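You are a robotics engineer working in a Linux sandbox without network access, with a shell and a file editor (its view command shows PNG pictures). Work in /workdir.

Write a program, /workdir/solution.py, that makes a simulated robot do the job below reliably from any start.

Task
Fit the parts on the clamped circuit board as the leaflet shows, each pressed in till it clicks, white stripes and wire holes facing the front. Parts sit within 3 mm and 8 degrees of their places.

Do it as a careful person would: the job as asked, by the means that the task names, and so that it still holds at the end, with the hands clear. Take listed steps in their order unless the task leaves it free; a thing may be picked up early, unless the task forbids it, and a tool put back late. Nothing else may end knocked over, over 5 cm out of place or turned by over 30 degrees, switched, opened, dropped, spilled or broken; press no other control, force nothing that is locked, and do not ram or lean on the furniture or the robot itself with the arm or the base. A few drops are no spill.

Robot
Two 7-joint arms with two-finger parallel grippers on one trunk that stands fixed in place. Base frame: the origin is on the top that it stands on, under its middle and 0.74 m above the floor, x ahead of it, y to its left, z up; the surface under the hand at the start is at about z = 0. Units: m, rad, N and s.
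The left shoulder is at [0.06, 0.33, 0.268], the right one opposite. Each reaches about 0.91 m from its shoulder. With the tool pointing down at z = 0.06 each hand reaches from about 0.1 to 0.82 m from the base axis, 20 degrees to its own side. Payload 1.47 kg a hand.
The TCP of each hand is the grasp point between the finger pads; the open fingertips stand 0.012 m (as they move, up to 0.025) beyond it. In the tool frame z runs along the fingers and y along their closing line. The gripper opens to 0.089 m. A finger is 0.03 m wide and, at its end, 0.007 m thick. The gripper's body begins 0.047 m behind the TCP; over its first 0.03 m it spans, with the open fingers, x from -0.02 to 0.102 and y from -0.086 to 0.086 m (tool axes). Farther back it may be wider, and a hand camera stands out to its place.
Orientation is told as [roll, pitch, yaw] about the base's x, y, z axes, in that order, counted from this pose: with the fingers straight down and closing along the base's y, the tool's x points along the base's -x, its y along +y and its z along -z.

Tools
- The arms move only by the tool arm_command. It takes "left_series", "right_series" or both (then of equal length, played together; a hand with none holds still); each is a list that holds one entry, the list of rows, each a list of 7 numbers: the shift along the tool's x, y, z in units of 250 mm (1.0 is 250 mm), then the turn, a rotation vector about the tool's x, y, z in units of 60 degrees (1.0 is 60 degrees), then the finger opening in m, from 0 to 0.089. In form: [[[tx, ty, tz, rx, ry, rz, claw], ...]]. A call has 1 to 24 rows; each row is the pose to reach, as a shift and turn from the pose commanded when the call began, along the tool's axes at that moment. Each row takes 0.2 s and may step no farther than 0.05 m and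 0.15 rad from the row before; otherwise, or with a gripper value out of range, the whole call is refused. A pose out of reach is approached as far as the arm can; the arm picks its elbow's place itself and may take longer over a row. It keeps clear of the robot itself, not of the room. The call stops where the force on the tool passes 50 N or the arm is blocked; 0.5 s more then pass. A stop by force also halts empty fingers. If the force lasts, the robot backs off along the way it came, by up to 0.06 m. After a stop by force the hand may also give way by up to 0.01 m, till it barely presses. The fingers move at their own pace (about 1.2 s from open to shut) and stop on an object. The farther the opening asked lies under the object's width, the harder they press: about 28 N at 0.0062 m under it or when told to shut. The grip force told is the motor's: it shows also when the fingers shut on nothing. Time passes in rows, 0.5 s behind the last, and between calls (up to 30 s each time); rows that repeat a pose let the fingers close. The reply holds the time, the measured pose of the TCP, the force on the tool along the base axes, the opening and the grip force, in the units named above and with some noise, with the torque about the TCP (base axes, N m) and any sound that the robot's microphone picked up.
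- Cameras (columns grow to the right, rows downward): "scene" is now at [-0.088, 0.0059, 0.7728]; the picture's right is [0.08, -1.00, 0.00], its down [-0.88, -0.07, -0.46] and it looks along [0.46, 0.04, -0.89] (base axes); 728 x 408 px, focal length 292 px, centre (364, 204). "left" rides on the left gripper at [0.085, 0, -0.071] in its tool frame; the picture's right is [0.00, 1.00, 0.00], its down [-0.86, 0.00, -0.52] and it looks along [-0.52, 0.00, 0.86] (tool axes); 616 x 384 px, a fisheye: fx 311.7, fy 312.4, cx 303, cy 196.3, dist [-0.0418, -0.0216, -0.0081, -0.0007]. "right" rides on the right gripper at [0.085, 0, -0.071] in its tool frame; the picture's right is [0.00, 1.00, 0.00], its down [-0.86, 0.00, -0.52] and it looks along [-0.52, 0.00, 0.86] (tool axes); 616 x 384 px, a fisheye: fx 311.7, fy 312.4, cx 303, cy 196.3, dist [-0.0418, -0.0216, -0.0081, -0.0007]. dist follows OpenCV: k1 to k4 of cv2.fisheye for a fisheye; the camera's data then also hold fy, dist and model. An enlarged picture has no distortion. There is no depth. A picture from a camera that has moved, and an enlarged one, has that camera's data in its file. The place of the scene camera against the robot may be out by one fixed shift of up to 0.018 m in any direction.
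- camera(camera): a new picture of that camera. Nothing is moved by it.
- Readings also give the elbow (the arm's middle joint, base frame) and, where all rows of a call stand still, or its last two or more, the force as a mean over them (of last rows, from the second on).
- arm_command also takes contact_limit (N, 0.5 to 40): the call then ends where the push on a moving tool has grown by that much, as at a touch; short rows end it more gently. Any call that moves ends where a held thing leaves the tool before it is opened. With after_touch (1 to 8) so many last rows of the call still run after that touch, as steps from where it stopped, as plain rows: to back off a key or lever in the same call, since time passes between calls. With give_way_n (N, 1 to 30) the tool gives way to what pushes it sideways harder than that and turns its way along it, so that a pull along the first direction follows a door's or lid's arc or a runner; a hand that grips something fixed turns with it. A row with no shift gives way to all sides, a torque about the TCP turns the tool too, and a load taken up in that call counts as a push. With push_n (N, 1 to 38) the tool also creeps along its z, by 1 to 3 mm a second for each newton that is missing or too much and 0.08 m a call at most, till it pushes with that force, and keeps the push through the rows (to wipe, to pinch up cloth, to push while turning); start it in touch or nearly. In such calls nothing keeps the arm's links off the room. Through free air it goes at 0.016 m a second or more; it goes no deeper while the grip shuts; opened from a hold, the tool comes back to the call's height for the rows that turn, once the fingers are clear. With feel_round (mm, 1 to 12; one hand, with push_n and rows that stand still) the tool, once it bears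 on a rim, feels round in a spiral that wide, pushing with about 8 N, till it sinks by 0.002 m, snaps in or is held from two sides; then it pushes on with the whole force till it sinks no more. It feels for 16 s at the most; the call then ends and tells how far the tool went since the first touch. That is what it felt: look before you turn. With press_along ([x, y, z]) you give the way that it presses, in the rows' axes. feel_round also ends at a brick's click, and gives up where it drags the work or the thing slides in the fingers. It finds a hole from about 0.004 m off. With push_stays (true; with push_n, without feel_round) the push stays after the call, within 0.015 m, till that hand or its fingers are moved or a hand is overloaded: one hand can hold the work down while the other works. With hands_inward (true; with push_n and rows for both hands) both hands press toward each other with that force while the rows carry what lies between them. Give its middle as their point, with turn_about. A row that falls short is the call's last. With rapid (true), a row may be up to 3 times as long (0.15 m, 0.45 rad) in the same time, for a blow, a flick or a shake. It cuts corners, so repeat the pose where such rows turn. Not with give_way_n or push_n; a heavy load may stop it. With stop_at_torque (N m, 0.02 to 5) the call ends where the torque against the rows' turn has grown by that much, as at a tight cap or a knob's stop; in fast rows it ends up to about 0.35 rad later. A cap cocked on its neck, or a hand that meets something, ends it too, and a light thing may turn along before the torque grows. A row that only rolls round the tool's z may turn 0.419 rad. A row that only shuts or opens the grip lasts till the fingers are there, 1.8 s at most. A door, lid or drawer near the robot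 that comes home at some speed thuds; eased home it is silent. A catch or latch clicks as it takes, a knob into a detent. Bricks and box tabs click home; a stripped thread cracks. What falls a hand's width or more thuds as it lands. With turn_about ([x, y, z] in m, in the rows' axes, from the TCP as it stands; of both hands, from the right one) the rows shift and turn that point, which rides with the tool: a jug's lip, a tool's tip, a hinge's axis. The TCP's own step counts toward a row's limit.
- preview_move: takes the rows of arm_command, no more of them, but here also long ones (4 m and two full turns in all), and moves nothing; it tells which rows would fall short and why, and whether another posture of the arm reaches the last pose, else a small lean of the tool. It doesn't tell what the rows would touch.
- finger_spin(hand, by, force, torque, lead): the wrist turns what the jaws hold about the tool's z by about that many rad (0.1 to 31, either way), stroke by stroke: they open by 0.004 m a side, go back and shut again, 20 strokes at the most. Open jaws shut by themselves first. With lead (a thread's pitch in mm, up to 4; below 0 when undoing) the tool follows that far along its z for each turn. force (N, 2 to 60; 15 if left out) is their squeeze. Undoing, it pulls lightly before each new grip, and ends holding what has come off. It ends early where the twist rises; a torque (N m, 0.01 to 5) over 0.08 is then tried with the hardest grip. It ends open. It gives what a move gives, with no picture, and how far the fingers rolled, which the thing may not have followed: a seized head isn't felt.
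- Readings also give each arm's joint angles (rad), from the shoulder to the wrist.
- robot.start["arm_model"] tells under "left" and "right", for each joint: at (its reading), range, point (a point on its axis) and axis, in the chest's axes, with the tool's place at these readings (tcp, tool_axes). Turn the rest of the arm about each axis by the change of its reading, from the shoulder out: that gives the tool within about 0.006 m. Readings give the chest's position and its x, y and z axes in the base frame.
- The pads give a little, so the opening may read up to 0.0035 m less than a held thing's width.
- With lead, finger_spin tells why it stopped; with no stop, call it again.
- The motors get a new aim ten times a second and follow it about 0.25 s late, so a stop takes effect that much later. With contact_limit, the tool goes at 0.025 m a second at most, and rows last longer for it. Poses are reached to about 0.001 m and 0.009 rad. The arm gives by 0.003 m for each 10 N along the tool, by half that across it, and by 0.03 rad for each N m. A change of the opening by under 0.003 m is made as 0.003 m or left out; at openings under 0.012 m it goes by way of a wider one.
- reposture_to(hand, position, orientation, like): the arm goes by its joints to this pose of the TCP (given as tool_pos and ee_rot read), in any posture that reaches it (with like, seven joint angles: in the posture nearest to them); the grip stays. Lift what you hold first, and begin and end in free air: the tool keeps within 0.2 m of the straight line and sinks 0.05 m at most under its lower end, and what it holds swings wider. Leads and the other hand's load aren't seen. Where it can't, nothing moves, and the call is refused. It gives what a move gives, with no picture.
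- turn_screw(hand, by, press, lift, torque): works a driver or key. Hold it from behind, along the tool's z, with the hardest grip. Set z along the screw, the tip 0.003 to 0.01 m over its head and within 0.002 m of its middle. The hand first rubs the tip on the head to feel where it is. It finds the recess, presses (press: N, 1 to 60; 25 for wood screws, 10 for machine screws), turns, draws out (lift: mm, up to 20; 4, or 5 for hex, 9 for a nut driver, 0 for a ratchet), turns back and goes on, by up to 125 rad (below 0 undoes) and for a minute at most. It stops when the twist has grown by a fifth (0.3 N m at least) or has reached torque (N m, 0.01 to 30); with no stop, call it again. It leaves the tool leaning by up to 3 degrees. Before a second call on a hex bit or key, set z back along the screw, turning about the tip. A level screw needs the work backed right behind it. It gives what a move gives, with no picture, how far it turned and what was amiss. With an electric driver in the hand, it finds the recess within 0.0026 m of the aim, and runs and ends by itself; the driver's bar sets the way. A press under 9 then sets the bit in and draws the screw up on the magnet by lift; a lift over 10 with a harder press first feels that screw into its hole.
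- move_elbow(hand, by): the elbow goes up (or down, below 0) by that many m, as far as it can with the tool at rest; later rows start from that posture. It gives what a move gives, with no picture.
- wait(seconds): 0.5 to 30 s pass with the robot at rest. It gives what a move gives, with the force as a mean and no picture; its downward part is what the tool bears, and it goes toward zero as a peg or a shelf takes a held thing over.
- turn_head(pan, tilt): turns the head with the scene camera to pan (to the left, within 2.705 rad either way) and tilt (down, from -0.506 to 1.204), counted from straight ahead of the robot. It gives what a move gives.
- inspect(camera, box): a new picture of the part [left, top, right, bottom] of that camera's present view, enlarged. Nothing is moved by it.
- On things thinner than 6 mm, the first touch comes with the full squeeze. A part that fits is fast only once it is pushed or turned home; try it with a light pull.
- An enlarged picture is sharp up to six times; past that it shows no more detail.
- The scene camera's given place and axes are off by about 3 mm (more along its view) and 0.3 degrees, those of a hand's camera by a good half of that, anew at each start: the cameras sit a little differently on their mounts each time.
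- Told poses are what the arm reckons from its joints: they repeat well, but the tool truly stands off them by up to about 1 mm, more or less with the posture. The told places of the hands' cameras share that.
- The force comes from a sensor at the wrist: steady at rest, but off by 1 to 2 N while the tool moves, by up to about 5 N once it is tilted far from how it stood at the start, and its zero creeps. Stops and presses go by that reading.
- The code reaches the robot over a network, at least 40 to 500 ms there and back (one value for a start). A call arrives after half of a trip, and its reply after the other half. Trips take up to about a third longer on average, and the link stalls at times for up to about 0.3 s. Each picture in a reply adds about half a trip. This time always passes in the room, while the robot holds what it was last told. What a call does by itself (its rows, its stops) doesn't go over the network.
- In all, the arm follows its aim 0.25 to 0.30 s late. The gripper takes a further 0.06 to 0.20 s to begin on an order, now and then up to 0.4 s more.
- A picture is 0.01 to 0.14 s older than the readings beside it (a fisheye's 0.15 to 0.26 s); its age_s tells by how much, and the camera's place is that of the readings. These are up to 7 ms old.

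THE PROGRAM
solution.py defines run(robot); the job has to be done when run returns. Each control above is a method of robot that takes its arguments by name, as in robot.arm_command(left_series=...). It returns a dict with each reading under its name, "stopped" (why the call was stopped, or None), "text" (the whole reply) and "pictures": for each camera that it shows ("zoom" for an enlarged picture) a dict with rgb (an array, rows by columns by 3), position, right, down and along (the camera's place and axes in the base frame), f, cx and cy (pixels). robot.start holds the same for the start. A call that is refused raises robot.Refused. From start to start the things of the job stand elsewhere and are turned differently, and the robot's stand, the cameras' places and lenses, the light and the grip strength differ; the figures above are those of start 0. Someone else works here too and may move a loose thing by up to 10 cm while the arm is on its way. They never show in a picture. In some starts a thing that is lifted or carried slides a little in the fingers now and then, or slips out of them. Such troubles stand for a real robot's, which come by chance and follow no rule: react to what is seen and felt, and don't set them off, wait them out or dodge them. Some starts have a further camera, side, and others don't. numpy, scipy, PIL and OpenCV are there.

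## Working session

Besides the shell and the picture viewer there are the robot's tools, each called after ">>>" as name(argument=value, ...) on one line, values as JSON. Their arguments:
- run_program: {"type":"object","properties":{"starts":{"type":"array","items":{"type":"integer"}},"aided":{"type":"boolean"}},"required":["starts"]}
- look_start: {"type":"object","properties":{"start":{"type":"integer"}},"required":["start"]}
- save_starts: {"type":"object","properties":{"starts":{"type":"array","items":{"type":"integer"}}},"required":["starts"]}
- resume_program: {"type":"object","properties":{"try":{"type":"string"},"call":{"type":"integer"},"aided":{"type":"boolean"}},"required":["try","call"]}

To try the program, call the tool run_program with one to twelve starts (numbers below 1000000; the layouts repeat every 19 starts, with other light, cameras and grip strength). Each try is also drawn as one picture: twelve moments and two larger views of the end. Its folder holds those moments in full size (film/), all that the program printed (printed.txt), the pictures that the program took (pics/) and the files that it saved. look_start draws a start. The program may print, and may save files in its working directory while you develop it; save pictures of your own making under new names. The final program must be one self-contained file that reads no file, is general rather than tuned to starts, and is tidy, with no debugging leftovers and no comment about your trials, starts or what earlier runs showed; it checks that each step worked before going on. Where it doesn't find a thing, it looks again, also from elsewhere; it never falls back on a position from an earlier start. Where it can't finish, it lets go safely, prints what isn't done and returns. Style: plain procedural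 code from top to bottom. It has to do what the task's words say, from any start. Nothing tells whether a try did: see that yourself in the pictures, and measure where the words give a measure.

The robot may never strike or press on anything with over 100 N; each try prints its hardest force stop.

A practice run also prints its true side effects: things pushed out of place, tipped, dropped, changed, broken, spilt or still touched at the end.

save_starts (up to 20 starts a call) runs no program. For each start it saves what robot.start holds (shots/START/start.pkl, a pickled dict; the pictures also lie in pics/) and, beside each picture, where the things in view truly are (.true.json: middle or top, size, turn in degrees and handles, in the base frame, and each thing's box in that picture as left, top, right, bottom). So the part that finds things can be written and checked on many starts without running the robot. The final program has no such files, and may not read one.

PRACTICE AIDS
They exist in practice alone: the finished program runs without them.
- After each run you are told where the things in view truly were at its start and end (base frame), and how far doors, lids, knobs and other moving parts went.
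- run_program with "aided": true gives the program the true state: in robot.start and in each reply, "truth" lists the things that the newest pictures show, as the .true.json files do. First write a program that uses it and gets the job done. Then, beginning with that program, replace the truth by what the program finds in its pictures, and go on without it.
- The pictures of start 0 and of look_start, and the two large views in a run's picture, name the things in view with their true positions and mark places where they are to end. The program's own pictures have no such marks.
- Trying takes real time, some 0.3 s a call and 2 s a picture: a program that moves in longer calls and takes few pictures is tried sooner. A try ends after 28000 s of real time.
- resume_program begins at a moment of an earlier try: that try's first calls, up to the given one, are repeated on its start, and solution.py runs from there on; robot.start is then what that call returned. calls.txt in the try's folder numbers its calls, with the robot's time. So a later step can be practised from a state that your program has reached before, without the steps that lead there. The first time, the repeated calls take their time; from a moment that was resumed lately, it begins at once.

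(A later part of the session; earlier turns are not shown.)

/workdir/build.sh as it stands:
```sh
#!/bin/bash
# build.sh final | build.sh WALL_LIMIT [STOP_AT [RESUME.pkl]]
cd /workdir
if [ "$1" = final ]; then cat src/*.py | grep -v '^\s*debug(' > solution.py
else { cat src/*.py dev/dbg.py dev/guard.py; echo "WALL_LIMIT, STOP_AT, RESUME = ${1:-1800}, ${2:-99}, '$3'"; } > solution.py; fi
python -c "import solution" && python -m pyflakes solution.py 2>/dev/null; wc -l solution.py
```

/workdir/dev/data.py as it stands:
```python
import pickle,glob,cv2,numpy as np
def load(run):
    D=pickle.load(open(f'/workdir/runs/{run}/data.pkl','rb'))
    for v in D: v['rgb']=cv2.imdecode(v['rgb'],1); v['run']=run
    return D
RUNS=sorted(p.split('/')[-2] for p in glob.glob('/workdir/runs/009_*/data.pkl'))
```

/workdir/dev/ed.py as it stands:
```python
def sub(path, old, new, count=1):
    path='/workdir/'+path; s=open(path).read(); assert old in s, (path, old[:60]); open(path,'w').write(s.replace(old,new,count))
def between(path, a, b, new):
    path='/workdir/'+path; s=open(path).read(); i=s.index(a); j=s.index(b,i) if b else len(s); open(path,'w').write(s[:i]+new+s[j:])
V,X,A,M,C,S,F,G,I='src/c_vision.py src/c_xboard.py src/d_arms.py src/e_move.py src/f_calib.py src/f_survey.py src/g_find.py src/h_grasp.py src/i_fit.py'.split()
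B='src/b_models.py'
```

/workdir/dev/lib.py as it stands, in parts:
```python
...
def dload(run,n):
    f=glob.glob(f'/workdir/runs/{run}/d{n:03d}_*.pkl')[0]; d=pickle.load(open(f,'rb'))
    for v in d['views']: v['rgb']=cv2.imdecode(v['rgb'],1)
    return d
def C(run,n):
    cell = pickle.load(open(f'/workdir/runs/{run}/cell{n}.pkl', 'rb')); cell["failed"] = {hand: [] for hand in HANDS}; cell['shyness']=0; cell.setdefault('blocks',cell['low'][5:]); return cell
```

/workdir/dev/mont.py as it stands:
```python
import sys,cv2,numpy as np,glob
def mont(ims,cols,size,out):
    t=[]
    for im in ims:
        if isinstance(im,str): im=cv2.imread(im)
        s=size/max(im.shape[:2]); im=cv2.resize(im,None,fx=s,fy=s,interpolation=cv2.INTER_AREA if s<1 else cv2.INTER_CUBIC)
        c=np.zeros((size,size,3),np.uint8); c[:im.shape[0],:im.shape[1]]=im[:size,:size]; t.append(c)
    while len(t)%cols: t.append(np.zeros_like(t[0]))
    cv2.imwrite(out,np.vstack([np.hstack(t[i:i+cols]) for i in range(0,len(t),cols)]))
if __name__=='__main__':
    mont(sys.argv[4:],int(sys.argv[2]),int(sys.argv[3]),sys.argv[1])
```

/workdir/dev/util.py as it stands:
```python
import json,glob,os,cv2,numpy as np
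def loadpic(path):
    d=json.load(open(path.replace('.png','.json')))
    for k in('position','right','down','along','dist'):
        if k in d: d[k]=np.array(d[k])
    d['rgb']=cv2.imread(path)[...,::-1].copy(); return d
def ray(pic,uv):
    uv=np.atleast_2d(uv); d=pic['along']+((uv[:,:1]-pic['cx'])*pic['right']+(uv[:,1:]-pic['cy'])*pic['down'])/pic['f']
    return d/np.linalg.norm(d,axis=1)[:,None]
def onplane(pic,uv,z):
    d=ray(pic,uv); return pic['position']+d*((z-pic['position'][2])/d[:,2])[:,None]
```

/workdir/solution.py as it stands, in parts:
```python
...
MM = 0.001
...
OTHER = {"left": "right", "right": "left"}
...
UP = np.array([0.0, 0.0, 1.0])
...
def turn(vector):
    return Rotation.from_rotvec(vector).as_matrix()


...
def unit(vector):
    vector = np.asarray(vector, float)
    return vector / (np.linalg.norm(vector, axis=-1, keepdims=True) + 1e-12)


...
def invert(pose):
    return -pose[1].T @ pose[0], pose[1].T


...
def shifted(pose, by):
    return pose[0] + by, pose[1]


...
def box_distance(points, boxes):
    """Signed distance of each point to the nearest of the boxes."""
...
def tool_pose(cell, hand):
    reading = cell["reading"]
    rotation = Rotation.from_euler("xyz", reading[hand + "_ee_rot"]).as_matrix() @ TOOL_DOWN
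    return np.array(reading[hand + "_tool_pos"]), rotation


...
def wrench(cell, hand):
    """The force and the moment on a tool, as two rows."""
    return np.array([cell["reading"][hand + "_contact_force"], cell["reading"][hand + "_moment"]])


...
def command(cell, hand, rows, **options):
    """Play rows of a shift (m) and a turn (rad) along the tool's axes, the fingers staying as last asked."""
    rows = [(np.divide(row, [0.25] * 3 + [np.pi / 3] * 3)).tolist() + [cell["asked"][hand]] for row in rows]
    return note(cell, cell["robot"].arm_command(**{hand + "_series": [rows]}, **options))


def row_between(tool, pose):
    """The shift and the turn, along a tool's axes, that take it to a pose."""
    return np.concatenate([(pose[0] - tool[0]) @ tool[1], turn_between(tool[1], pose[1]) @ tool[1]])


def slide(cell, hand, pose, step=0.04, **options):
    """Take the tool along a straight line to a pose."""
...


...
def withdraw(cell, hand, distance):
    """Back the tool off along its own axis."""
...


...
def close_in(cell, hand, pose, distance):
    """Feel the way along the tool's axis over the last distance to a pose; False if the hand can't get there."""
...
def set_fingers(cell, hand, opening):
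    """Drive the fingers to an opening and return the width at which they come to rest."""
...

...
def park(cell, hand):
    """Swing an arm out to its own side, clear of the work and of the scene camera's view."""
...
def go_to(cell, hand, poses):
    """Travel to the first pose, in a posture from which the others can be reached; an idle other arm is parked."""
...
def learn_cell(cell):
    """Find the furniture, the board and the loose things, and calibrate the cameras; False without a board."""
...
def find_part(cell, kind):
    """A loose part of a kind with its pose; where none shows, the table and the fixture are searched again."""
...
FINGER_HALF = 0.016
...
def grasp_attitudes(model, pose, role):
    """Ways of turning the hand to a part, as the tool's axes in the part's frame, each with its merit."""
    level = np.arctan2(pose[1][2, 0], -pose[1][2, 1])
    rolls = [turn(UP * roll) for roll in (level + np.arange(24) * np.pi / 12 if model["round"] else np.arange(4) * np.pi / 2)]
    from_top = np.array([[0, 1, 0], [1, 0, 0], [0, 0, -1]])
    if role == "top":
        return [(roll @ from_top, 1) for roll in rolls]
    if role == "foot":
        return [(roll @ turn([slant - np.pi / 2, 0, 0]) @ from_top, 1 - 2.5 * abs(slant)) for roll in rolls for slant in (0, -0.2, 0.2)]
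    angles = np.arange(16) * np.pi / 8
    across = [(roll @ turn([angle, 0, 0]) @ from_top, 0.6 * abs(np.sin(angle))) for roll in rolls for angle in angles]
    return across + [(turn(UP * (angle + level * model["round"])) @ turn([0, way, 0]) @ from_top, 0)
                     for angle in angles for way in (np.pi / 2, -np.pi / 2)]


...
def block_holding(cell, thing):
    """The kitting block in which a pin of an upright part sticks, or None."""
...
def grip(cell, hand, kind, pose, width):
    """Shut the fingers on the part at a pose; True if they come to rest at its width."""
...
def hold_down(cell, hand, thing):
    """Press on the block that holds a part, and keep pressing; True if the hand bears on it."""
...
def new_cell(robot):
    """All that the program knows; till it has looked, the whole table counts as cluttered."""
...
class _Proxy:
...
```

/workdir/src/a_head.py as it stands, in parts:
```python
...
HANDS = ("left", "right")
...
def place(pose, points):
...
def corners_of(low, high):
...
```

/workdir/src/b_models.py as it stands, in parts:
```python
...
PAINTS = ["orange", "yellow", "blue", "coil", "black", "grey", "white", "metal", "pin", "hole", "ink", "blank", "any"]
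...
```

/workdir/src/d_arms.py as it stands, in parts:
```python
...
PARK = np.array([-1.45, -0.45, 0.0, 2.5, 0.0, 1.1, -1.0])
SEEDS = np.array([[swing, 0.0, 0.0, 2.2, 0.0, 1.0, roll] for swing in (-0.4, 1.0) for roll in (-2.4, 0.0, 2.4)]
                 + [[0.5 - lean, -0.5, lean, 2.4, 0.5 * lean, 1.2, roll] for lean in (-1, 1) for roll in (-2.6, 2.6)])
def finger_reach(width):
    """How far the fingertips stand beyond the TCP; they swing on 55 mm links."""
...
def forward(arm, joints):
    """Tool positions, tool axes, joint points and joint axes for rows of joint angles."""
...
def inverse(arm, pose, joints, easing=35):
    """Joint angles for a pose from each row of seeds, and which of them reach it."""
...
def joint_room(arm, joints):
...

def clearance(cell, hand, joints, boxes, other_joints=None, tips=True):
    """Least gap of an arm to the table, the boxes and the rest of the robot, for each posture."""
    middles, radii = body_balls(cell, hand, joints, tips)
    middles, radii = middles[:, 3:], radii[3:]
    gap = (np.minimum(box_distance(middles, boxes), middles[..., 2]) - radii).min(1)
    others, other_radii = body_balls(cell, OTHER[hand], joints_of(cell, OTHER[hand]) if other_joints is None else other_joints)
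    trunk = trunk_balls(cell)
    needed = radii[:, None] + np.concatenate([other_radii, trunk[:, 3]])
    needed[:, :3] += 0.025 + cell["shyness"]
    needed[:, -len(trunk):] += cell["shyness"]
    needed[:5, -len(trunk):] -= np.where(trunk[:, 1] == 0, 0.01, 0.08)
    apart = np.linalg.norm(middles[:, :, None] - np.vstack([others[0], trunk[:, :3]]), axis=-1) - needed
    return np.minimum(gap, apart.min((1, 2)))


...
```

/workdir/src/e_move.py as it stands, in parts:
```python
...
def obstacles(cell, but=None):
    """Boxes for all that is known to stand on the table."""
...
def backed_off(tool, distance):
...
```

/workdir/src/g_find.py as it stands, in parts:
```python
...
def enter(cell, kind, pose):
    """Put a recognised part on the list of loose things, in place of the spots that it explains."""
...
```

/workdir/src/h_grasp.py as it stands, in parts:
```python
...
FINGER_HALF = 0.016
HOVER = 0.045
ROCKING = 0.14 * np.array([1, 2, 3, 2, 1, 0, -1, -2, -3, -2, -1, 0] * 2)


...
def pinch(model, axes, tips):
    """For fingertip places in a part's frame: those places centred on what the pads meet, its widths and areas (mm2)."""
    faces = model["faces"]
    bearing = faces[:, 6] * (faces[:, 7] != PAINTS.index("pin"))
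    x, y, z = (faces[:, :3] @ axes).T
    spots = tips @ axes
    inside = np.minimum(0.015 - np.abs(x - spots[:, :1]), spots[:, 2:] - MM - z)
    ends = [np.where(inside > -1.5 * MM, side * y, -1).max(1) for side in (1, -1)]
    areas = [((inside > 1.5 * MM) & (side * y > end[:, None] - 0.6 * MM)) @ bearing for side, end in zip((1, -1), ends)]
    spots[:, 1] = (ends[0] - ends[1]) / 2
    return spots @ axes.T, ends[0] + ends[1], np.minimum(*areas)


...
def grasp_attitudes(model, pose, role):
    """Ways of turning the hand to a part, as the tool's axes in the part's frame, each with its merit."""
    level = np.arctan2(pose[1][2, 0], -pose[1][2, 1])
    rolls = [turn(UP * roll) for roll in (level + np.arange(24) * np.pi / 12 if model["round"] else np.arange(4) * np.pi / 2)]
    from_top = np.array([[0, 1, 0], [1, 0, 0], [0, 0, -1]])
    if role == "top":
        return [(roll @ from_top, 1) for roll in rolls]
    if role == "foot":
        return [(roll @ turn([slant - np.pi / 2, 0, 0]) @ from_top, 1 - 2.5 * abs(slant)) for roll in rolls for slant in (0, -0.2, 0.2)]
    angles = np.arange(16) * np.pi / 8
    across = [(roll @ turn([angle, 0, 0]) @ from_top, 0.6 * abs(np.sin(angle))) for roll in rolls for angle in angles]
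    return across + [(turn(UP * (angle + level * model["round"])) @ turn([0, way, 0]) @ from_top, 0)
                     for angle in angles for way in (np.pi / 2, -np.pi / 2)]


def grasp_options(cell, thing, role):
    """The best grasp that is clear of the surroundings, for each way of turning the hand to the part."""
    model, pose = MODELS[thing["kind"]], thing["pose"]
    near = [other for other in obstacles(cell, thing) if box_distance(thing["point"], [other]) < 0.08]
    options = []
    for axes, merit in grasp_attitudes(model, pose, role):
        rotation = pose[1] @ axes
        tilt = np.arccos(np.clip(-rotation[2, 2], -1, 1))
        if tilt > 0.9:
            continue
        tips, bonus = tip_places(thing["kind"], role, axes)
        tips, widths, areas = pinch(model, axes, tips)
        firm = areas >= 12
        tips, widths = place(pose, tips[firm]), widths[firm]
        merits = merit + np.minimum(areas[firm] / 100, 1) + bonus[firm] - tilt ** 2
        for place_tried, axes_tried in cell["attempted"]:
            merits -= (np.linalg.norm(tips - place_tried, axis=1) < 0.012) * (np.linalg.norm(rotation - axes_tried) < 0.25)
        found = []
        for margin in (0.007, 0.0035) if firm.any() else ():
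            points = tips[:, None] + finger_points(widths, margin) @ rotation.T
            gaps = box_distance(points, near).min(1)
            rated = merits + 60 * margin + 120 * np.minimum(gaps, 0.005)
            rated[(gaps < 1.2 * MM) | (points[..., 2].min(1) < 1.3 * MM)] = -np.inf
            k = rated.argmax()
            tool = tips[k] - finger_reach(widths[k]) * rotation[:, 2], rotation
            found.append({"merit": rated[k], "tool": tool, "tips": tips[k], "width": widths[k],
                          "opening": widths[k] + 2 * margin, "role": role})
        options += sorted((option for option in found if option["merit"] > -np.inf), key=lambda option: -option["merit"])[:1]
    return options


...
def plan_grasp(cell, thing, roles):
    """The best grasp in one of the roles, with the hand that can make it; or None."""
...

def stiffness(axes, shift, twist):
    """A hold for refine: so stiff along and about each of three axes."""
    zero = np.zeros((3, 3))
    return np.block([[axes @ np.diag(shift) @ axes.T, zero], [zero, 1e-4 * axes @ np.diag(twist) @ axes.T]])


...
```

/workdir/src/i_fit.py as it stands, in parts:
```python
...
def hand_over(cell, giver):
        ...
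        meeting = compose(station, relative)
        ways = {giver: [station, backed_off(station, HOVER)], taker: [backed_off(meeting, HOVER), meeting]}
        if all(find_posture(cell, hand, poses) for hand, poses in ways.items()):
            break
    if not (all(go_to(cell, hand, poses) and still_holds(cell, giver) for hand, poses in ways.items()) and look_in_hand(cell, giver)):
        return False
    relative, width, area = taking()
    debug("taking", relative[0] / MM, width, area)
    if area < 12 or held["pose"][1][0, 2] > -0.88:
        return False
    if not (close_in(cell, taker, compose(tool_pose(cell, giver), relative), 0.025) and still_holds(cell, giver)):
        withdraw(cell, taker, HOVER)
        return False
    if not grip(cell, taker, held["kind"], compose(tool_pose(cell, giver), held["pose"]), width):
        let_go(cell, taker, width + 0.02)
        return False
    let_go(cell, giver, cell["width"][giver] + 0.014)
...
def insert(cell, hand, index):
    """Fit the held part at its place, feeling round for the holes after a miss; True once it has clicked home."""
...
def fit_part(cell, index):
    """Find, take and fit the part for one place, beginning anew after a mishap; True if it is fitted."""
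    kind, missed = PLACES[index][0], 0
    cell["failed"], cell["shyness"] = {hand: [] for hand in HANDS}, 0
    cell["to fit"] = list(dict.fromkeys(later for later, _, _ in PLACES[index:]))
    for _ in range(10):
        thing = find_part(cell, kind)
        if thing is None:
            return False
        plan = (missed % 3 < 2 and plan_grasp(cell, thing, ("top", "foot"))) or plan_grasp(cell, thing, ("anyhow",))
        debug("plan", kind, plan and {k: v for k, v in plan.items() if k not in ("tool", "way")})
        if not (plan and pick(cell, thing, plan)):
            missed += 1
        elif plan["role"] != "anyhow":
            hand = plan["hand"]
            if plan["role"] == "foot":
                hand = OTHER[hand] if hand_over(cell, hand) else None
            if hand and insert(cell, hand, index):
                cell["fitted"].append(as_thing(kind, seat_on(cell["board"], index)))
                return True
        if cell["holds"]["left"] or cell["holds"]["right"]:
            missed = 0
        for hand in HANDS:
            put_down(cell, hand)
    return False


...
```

```bash
cd /workdir && python - <<'E'
import sys; sys.path.insert(0,'dev')
from ed import *
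sub(A,'''def clearance(cell, hand''','''def column_gap(cell, positions, rotations):
    """For tool poses, the gap to the room round the columns, out of which the robot keeps its fingers as if wide open."""
    tips = positions[:, None] + corners_of((-15, -52, -30), (15, 52, 12)) @ np.swapaxes(rotations, -1, -2)
    middles = np.array([arm["points"][0][:2] + (0.017, 0) for arm in cell["arm"].values()])
    return np.linalg.norm(tips[:, :, None, :2] - middles, axis=-1).min((1, 2)) - 0.069


def clearance(cell, hand''')
sub(A,'''    return np.minimum(gap, apart.min((1, 2)))''','''    return np.min([gap, apart.min((1, 2)), column_gap(cell, *forward(cell["arm"][hand], joints)[:2])], 0)''')
sub(G,'''    bearing = faces[:, 6] * (faces[:, 7] != PAINTS.index("pin"))
''','''    bearing = np.where(faces[:, 7] == PAINTS.index("pin"), LEAST_AREA * (abs(axes[2, 1]) > 0.95), faces[:, 6])
''')
sub(G,'''HOVER = 0.045
''','''HOVER = 0.045
LEAST_AREA = 12
''')
sub(G,'''    """For fingertip places in a part's frame: those places centred on what the pads meet, its widths and areas (mm2)."""''',
'''    """For fingertip places in a part's frame: those places centred on what the pads meet, its widths and areas (mm2).

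    Pins bear a pad only with their ends.
    """''')
sub(G,'''@ from_top, 0)
''','''@ from_top, -0.7)
''')
sub(G,'''        if tilt > 0.9:
''','''        if tilt > (1.2 if role == "anyhow" else 0.9):
''')
sub(G,'''        firm = areas >= 12
        tips, widths = place(pose, tips[firm]), widths[firm]
''','''        tips = place(pose, tips)
        centres = tips - np.outer(finger_reach(widths.clip(0)), rotation[:, 2])
        firm = (areas >= LEAST_AREA) & (column_gap(cell, centres, rotation) > 0.001 + cell["shyness"] / 3)
        tips, centres, widths = tips[firm], centres[firm], widths[firm]
''')
sub(G,'''            tool = tips[k] - finger_reach(widths[k]) * rotation[:, 2], rotation
            found.append({"merit": rated[k], "tool": tool, "tips": tips[k], "width": widths[k],
''','''            found.append({"merit": rated[k], "tool": (centres[k], rotation), "tips": tips[k], "width": widths[k],
''')
sub(I,'area < 12','area < LEAST_AREA')
sub(G,'''def stiffness(''','''def choose_grasp(cell, thing, roles):
    """A plan in one of the roles, or else for moving the part; None, and the part is passed over, if there is none.

    Where there seems to be no room, unrecognised spots beside the part are taken for its own shadow.
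    """
    for _ in range(2):
        plan = plan_grasp(cell, thing, roles) or plan_grasp(cell, thing, ("anyhow",))
        if plan:
            return plan
        cell["loose"] = [other for other in cell["loose"] if other["kind"] or np.linalg.norm(other["point"] - thing["point"]) > 0.06]
    thing["tried"].add(thing["kind"])
    return None


def stiffness(''')
sub(I,'''        plan = (missed % 3 < 2 and plan_grasp(cell, thing, ("top", "foot"))) or plan_grasp(cell, thing, ("anyhow",))
''','''        plan = choose_grasp(cell, thing, ("top", "foot") if missed % 3 < 2 else ())
''')
E
cat > dev/t1.py <<'E'
from lib import *
def case(run,ci,dn=None):
    cell=C(run,ci); cell['clicked']=False
    fs=sorted(glob.glob(f'/workdir/runs/{run}/d*_examine.pkl'))
    d=dload(run,int(fs[-1].split('/d')[-1][:3]) if dn is None else dn)
    th=enter(cell,d['kind'],d['pose']); t=time.time()
    print(run,d['kind'],th['point'],[len(grasp_options(cell,th,r)) for r in ('top','foot','anyhow')])
    for i in range(3):
        p=choose_grasp(cell,th,('top','foot'))
        if not p: print('   none'); break
        print('  ',p['role'],p['hand'],round(p['merit'],2),p['tips'],round(p['width'],4),'z',p['tool'][1][:,2],'y in part',d['pose'][1].T@p['tool'][1][:,1],'gap',column_gap(cell,p['tool'][0][None],p['tool'][1]),round(time.time()-t,1))
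        cell['attempted'].append((p['tips'],p['tool'][1]))
case('033_start54',4); case('033_start51',8); case('031_start47',9); case('033_start48',1,6)
for r in ('033_start45','033_start56'): case(r,max(int(f.split('cell')[1][:-4]) for f in glob.glob(f'/workdir/runs/{r}/cell*.pkl')))
E
export OMP_NUM_THREADS=1 OPENBLAS_NUM_THREADS=1; cd dev && python t1.py; cd ..; ls runs/033_start68 | head -40 | tr '\n' ' '; ./lg 033_start68 | sed -n '/===== 3 /,$p' | grep -v "slipped\|skewed\|rolled\|aim" | head -40
```

```text
033_start54 output capacitor [ 0.3   -0.36   0.007] [0, 0, 10]
   anyhow left -0.24 [ 0.302 -0.375  0.011] 0.0313 z [ 0.027 -0.382 -0.924] y in part [ 0. -0. -1.] gap [0.102] 1.9
   anyhow left -0.33 [ 0.302 -0.375  0.011] 0.0313 z [ 0.027 -0.382 -0.924] y in part [-0.  0.  1.] gap [0.102] 2.9
   anyhow right -0.9 [ 0.3   -0.354  0.014] 0.0313 z [-0.069  0.704 -0.707] y in part [ 0. -0. -1.] gap [0.104] 4.1
033_start51 transformer [ 0.161 -0.337  0.018] [0, 0, 6]
   anyhow right 0.94 [ 0.169 -0.346  0.016] 0.03 z [-0.469  0.536 -0.702] y in part [ 0. -1. -0.] gap [0.002] 0.5
   anyhow right 0.77 [ 0.169 -0.346  0.016] 0.03 z [-0.469  0.536 -0.702] y in part [-0.  1.  0.] gap [0.002] 0.8
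   anyhow right 0.57 [ 0.164 -0.339  0.025] 0.03 z [-0.608  0.7   -0.376] y in part [-0.  1.  0.] gap [0.001] 1.2
031_start47 bulk capacitor [0.081 0.227 0.011] [0, 0, 14]
   none
033_start48 output terminal [ 0.077 -0.234  0.007] [0, 0, 10]
   anyhow right 1.08 [ 0.076 -0.237  0.014] 0.018 z [-0.305 -0.645 -0.701] y in part [-1.  0. -0.] gap [0.014] 0.5
   anyhow right 0.84 [ 0.076 -0.237  0.014] 0.018 z [-0.305 -0.645 -0.701] y in part [ 1. -0.  0.] gap [0.014] 0.9
   anyhow right 0.72 [ 0.071 -0.249  0.014] 0.018 z [-0.305 -0.645 -0.701] y in part [-1.  0. -0.] gap [0.001] 1.2
033_start45 mains terminal [0.48  0.041 0.007] [0, 0, 6]
   anyhow left 1.3 [0.467 0.033 0.008] 0.026 z [-0.317 -0.203 -0.926] y in part [ 1. -0. -0.] gap [0.37] 1.9
   anyhow right 1.21 [0.475 0.038 0.011] 0.026 z [ 0.005  0.005 -1.   ] y in part [-1.  0.  0.] gap [0.371] 2.9
   anyhow left 1.19 [0.475 0.038 0.011] 0.026 z [ 0.005  0.005 -1.   ] y in part [ 1. -0. -0.] gap [0.371] 3.9
033_start56 ring choke [0.428 0.02  0.035] [0, 0, 12]
   anyhow left 1.55 [0.43  0.016 0.042] 0.02 z [ 0.132 -0.218 -0.967] y in part [ 0. -1. -0.] gap [0.363] 2.6
   anyhow left 1.52 [0.43  0.016 0.042] 0.02 z [ 0.132 -0.218 -0.967] y in part [-0.  1.  0.] gap [0.363] 3.8
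   anyhow left 1.37 [0.429 0.019 0.045] 0.02 z [-0.068  0.117 -0.991] y in part [-0.  1.  0.] gap [0.37] 5.2
calls.txt cell0.pkl cell1.pkl cell2.pkl cell3.pkl d001_map.jpg d002_examine.jpg d002_examine.pkl d003_lastlook.jpg d003_lastlook.pkl d004_examine.jpg d004_examine.pkl d005_lastlook.jpg d005_lastlook.pkl d006_inhand.jpg d006_inhand.pkl d007_inhand.jpg d007_inhand.pkl d008_inhand.jpg d008_inhand.pkl d009_examine.jpg d009_examine.pkl d010_lastlook.jpg d010_lastlook.pkl d011_inhand.jpg d011_inhand.pkl d012_inhand.jpg d012_inhand.pkl d013_examine.jpg d013_examine.pkl d014_lastlook.jpg d014_lastlook.pkl d015_inhand.jpg d015_inhand.pkl d016_inhand.jpg d016_inhand.pkl d017_examine.jpg d017_examine.pkl d018_lastlook.jpg d018_lastlook.pkl 179 ===== 3 film capacitor t 356.3 wall 341
188 examine d017 film capacitor [ 0.278 -0.365 0.012] -> film capacitor 63 [ 0.279 -0.37 0.02 ] tilt 0
188 plan film capacitor {'merit': (2.001), 'tips': ([ 0.279, -0.371, 0.023]), 'width': (0.012), 'opening': (0.026), 'role': 'anyhow', 'hand': 'right', 'stuck': True}
192 last look d018 right 57.0 [-1.1 1.6 0. ] [0. 0. 0.1]
194 close in None [-0.6 -0.1 0.7]
200 press None None None [-3.5, 7.9, 15.4]
203 grip right film capacitor 0.012 0.012 28.0
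204 rocked [[ 2.4 1.5 0.2 ]
 [ 0.15 -0.18 0.04]] {'left': 0.0, 'right': 0.015} stopped in row 4 (right hand): the force on the tool passed its limit at 50 N (the readings are from after the stop); the commanded pose is now the measured one
207 grip right film capacitor 0.012 0.012 27.7
208 rocked [[-1.6 0.3 -0.1 ]
 [ 0.23 -0.18 0.01]] {'left': 0.0, 'right': 0.014} stopped in row 5 (right hand): the force on the tool passed its limit at 50 N (the readings are from after the stop) (hand on the other arm); the commanded pose is now t
211 grip right film capacitor 0.012 0.012 28.2
212 rocked [[-6. 0.7 3.1 ]
 [ 0.18 -0.66 -0.01]] {'left': 0.0, 'right': 0.013} None
215 grip right film capacitor 0.012 0.012 27.8
216 rocked [[-4.4 0.3 4.1 ]
 [ 0.36 -1.23 0.03]] {'left': 0.0, 'right': 0.014} None
219 grip right film capacitor 0.012 0.012 28.0
220 rocked [[-3.5 -0.2 2.5 ]
 [ 0.36 -0.94 -0.01]] {'left': 0.0, 'right': 0.014} None
223 grip right film capacitor 0.012 0.012 28.4
224 rocked [[-3.3 -0.7 2.7 ]
 [ 0.33 -1.09 -0.06]] {'left': 0.0, 'right': 0.014} None
227 grip right film capacitor 0.012 0.012 27.7
228 rocked [[-3.9 -0.1 3.5 ]
 [ 0.3 -1.03 -0.04]] {'left': 0.0, 'right': 0.014} None
231 grip right film capacitor 0.012 0.012 27.7
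232 rocked [[-2.9 -0.6 2.6 ]
 [ 0.27 -0.97 -0.06]] {'left': 0.0, 'right': 0.013} None
235 grip right film capacitor 0.012 0.012 27.8
236 rocked [[-3.3 -0.2 2.5 ]
 [ 0.23 -0.94 -0.06]] {'left': 0.0, 'right': 0.013} None
239 grip right film capacitor 0.012 0.012 28.0
240 rocked [[-3.2 -0.9 3.4 ]
 [ 0.28 -1.15 -0.07]] {'left': 0.0, 'right': 0.013} None
243 grip right film capacitor 0.012 0.012 28.3
244 rocked [[-4.9 -1.2 2.3 ]
 [ 0.34 -1.17 -0.13]] {'left': 0.0, 'right': 0.013} None
247 grip right film capacitor 0.012 0.012 28.4
```

```bash
cd /workdir && cat > dev/t1.py <<'E'
from lib import *
run='031_start47'
cell=C(run,9); cell['clicked']=False
fs=sorted(glob.glob(f'/workdir/runs/{run}/d*_examine.pkl'))
d=dload(run,int(fs[-1].split('/d')[-1][:3]))
th=enter(cell,d['kind'],d['pose']); print(d['pose'][1][:,2], cell['board'][0], [(t['kind'],t['point']) for t in cell['loose']])
for o in sorted(grasp_options(cell,th,'anyhow'),key=lambda o:-o['merit']):
    print(round(o['merit'],2),o['tips'],'z',o['tool'][1][:,2],'x',o['tool'][1][:,0],round(o['opening'],3))
    for hand in HANDS:
        trial=dict(cell,width={**cell['width'],hand:o['opening']}); arm=cell['arm'][hand]
        j,g=inverse(arm,backed_off(o['tool'],HOVER),SEEDS); j=j[g]
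        if not len(j): print('    ',hand,'no ik'); continue
        c0=clearance(trial,hand,j,obstacles(cell),PARK); j2,g2=inverse(arm,o['tool'],j,easing=0); c1=clearance(trial,hand,j2,obstacles(cell),PARK,tips=False); k=np.argmax(np.minimum(c0,c1))
        print('    ',hand,round(c0[k],4),round(c1[k],4),j[k],round(joint_room(arm,j)[k],2))
E
export OMP_NUM_THREADS=1 OPENBLAS_NUM_THREADS=1; cd dev && python t1.py; cd ..; python dev/mont.py pics/m.png 1 1000 runs/033_start68/d017_examine.jpg; python -c "
import cv2; im=cv2.imread('/workdir/runs/033_start68/d017_examine.jpg'); cv2.imwrite('/workdir/pics/m.png',cv2.resize(im,(1200,600)))"
```

```text
[-0.999  0.034 -0.014] [ 0.379 -0.05   0.023] [(None, array([ 0.469, -0.015,  0.012])), (None, array([0.72 , 0.214, 0.012])), (None, array([0.626, 0.44 , 0.012])), (None, array([0.629, 0.494, 0.012])), (None, array([ 0.715, -0.206,  0.012])), (None, array([0.634, 0.534, 0.012])), (None, array([0.628, 0.409, 0.012])), ('bulk capacitor', array([0.081, 0.227, 0.011]))]
1.45 [0.081 0.227 0.003] z [ 0.014 -0.    -1.   ] x [0.034 0.999 0.   ] 0.055
     left no ik
     right -0.0933 -0.0806 [-0.593 -1.647  1.389  1.756  1.603  1.754 -0.734] 0.38
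1.45 [0.081 0.227 0.003] z [ 0.014 -0.    -1.   ] x [-0.034 -0.999 -0.   ] 0.055
     left no ik
     right -0.0933 -0.0806 [-0.593 -1.647  1.389  1.755  1.603  1.754  2.408] 0.38
0.75 [0.081 0.216 0.008] z [-0.    -0.383 -0.924] x [-0.037 -0.923  0.383] 0.055
     left no ik
     right -0.1648 -0.1628 [ 1.952  1.    -0.722  1.158  0.517  1.575  2.876] 0.18
0.75 [0.081 0.216 0.008] z [-0.    -0.383 -0.924] x [ 0.037  0.923 -0.383] 0.055
     left no ik
     right -0.1648 -0.1628 [ 1.558  0.867 -0.029  1.182  0.009  1.485 -0.001] 1.19
0.63 [0.081 0.238 0.008] z [ 0.026  0.382 -0.924] x [-0.026 -0.924 -0.383] 0.055
     left 0.0262 0.027 [ 1.223 -0.727  0.363  3.085  0.183  1.151 -0.259] 0.07
     right -0.0048 0.0017 [ 1.07   0.357  0.403  2.271 -0.636  0.181 -2.651] 0.4
0.63 [0.081 0.238 0.008] z [ 0.026  0.382 -0.924] x [0.026 0.924 0.383] 0.055
     left -0.0115 -0.0252 [ 0.978 -0.82   0.687  3.072  0.414  1.212  2.694] 0.09
     right -0.0468 -0.0268 [ 1.421  0.319  0.091  2.304 -0.219  0.129  0.174] 0.85
0.05 [0.078 0.229 0.017] z [-0.014 -0.707 -0.707] x [-0.034 -0.706  0.707] 0.049
     left no ik
     right no ik
0.05 [0.078 0.229 0.017] z [-0.014 -0.707 -0.707] x [ 0.034  0.706 -0.707] 0.049
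     left no ik
     right no ik
-0.01 [0.078 0.224 0.015] z [ 0.034  0.706 -0.707] x [-0.014 -0.707 -0.707] 0.049
     left 0.0016 0.0029 [ 1.525 -0.006  0.02   2.674 -0.055  1.258 -0.016] 0.48
     right 0.0016 -0.0087 [ 2.139  0.505 -0.686  2.613 -0.342 -0.716 -2.678] 0.38
-0.01 [0.078 0.224 0.015] z [ 0.034  0.706 -0.707] x [0.014 0.707 0.707] 0.049
     left -0.0321 -0.0139 [ 0.019 -0.657  1.612  2.647  0.468  1.393  2.586] 0.47
     right 0.0016 0.0036 [ 0.674  0.392  0.788  2.324 -2.682  0.281  2.414] 0.37
-0.48 [0.081 0.237 0.017] z [ 0.037  0.923 -0.383] x [-0.    -0.383 -0.924] 0.055
     left -0.0319 -0.0491 [ 1.414  0.454  0.125  2.373 -0.1    1.499  0.04 ] 0.79
     right -0.0319 -0.0555 [ 0.98   0.993  0.55   2.529 -0.02  -1.426  2.626] 0.23
-0.48 [0.081 0.237 0.017] z [ 0.037  0.923 -0.383] x [0.    0.383 0.924] 0.055
     left 0.0024 -0.0026 [ 0.62   0.712  0.872  2.349 -0.407  1.617 -2.723] 0.33
     right -0.0208 -0.0277 [ 1.633  0.868 -0.096  2.529  0.01  -1.429  0.067] 0.23
-0.6 [0.08  0.217 0.017] z [-0.026 -0.924 -0.383] x [ 0.026  0.382 -0.924] 0.055
     left -0.0723 -0.0852 [-0.151 -1.123 -2.041  2.97  -0.905  1.66   0.941] 0.19
     right no ik
-0.6 [0.08  0.217 0.017] z [-0.026 -0.924 -0.383] x [-0.026 -0.382  0.924] 0.055
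     left -0.0723 -0.0852 [-0.229 -1.281 -2.061  2.953 -0.969  1.796 -2.111] 0.21
     right no ik
```

View /workdir/pics/m.png

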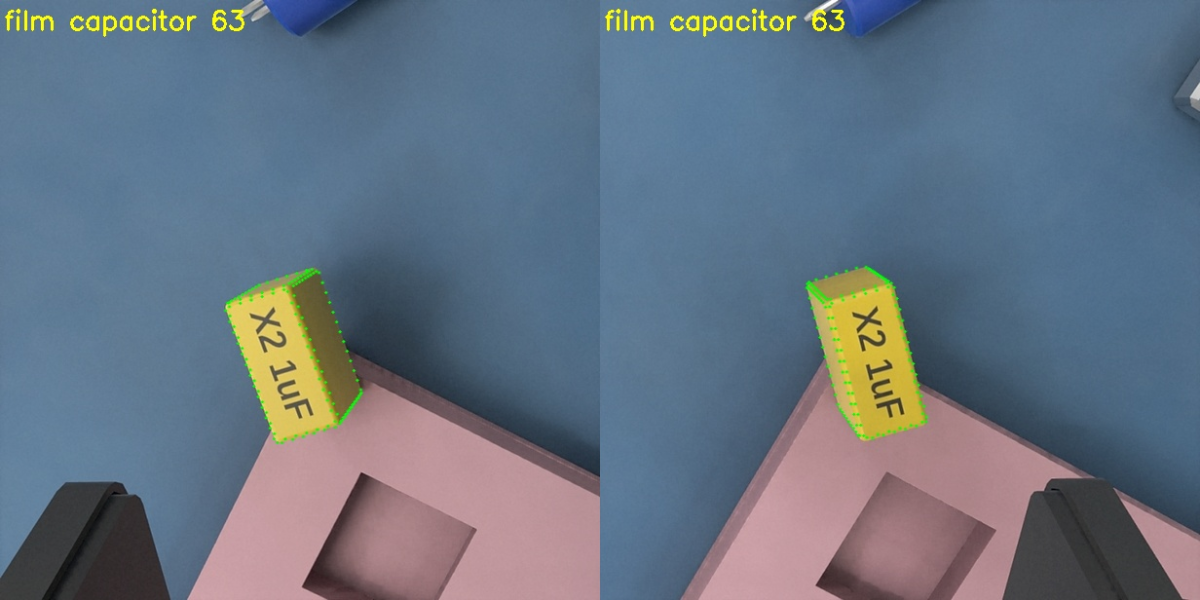

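```bash
cd /workdir && python - <<'E'
import sys; sys.path.insert(0,'dev')
from ed import *
sub(G,'''for angle in angles for way in (np.pi / 2, -np.pi / 2)]''','''for angle in np.arange(32) * np.pi / 16 for way in (np.pi / 2, -np.pi / 2)]''')
E
cat > dev/exp4.py <<'E'

def run(robot):
    mode = (int(os.getcwd().split('start')[-1]) // 19) % 5
    robot = _Proxy(robot, 1200)
    cell = new_cell(robot); learn_cell(cell)
    cell["to fit"] = ["film capacitor"]
    thing = find_part(cell, "film capacitor")
    plan = choose_grasp(cell, thing, ("top", "foot"))
    hand, pose = plan["hand"], thing["pose"]
    blk = block_holding(cell, thing)
    pins = place(pose, np.array([(-9, 0, -3), (9, 0, -3)]) * MM)
    k = box_distance(pins, [blk]).argmin(); pin = pins[k] + 0.003 * UP; inward = unit(pins[k] - pins[1 - k])
    print('mode', mode, plan['role'], hand, plan['tool'][1][:, 2], 'pin in block', place(invert(blk[:2]), pins) / MM, 'inward', inward @ blk[1])
    set_fingers(cell, hand, plan["opening"]); go_to(cell, hand, plan["way"])
    close_in(cell, hand, plan["tool"], HOVER - 0.01)
    tool = tool_pose(cell, hand); un = wrench(cell, hand)
    room = plan["tips"][2] - FINGER_HALF * abs(tool[1][2, 0]) - pose[0][2]
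    deep = shifted(tool, -UP * np.clip(room - 0.004, 0, 0.008))
    print('held', hold_down(cell, OTHER[hand], thing), wrench(cell, OTHER[hand])[0])
    slide(cell, hand, deep); grip(cell, hand, "film capacitor", pose, plan["width"])
    aim = [deep]
    def about(point, vec, rise=0):
        R = turn(vec); return point + R @ (deep[0] - point) + rise * UP, R @ deep[1]
    def go(target, tag):
        row = row_between(aim[0], target); n = int(max(1, np.ceil(np.linalg.norm(row[3:]) / 0.13)))
        r = command(cell, hand, np.outer(np.arange(1, n + 1) / n, row)); aim[0] = target if not r['stopped'] else tool_pose(cell, hand)
        w = wrench(cell, hand) - un
        print(' ', tag, w[0].round(1), w[1].round(2), 'lag', ((tool_pose(cell, hand)[0] - target[0]) / MM).round(1), 'w', round(cell['width'][hand] / MM, 1), 'o', wrench(cell, OTHER[hand])[0].round(), (r['stopped'] or '')[:40], r.get('heard') or '')
        return np.linalg.norm(w[0]) < 35 and not r['stopped']
    side = np.cross(UP, inward)
    if mode == 0: steps = [(about(pin, np.zeros(3), z * MM), z) for z in range(2, 21, 2)]
    if mode == 1: steps = [(about(pin, UP * a, (3 + 0.7 * i) * MM), a) for i, a in enumerate([0.4, -0.4] * 7 + [0])]
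    if mode == 2: steps = [(about(pin + 0.004 * inward, side * a, 2 * MM), round(a, 2)) for a in np.arange(0.1, 0.91, 0.1)]
    if mode == 3: steps = [(about(pin + 0.006 * side, -inward * a, 2 * MM), round(a, 2)) for a in np.arange(0.1, 0.71, 0.1)]
    if mode == 4: steps = [(shifted(deep, -inward * d * MM + 2 * MM * UP), d) for d in range(2, 21, 2)]
    for target, tag in steps:
        if not go(target, tag): break
    go(shifted(aim[0], 0.006 * UP), 'up'); go(shifted(aim[0], 0.006 * UP), 'up')
    set_fingers(cell, hand, 0.03); withdraw(cell, hand, HOVER); withdraw(cell, OTHER[hand], HOVER)
    for h in HANDS: park(cell, h)
E
./build.sh 2400 && cat dev/exp4.py >> solution.py
```

```text
2097 solution.py
```

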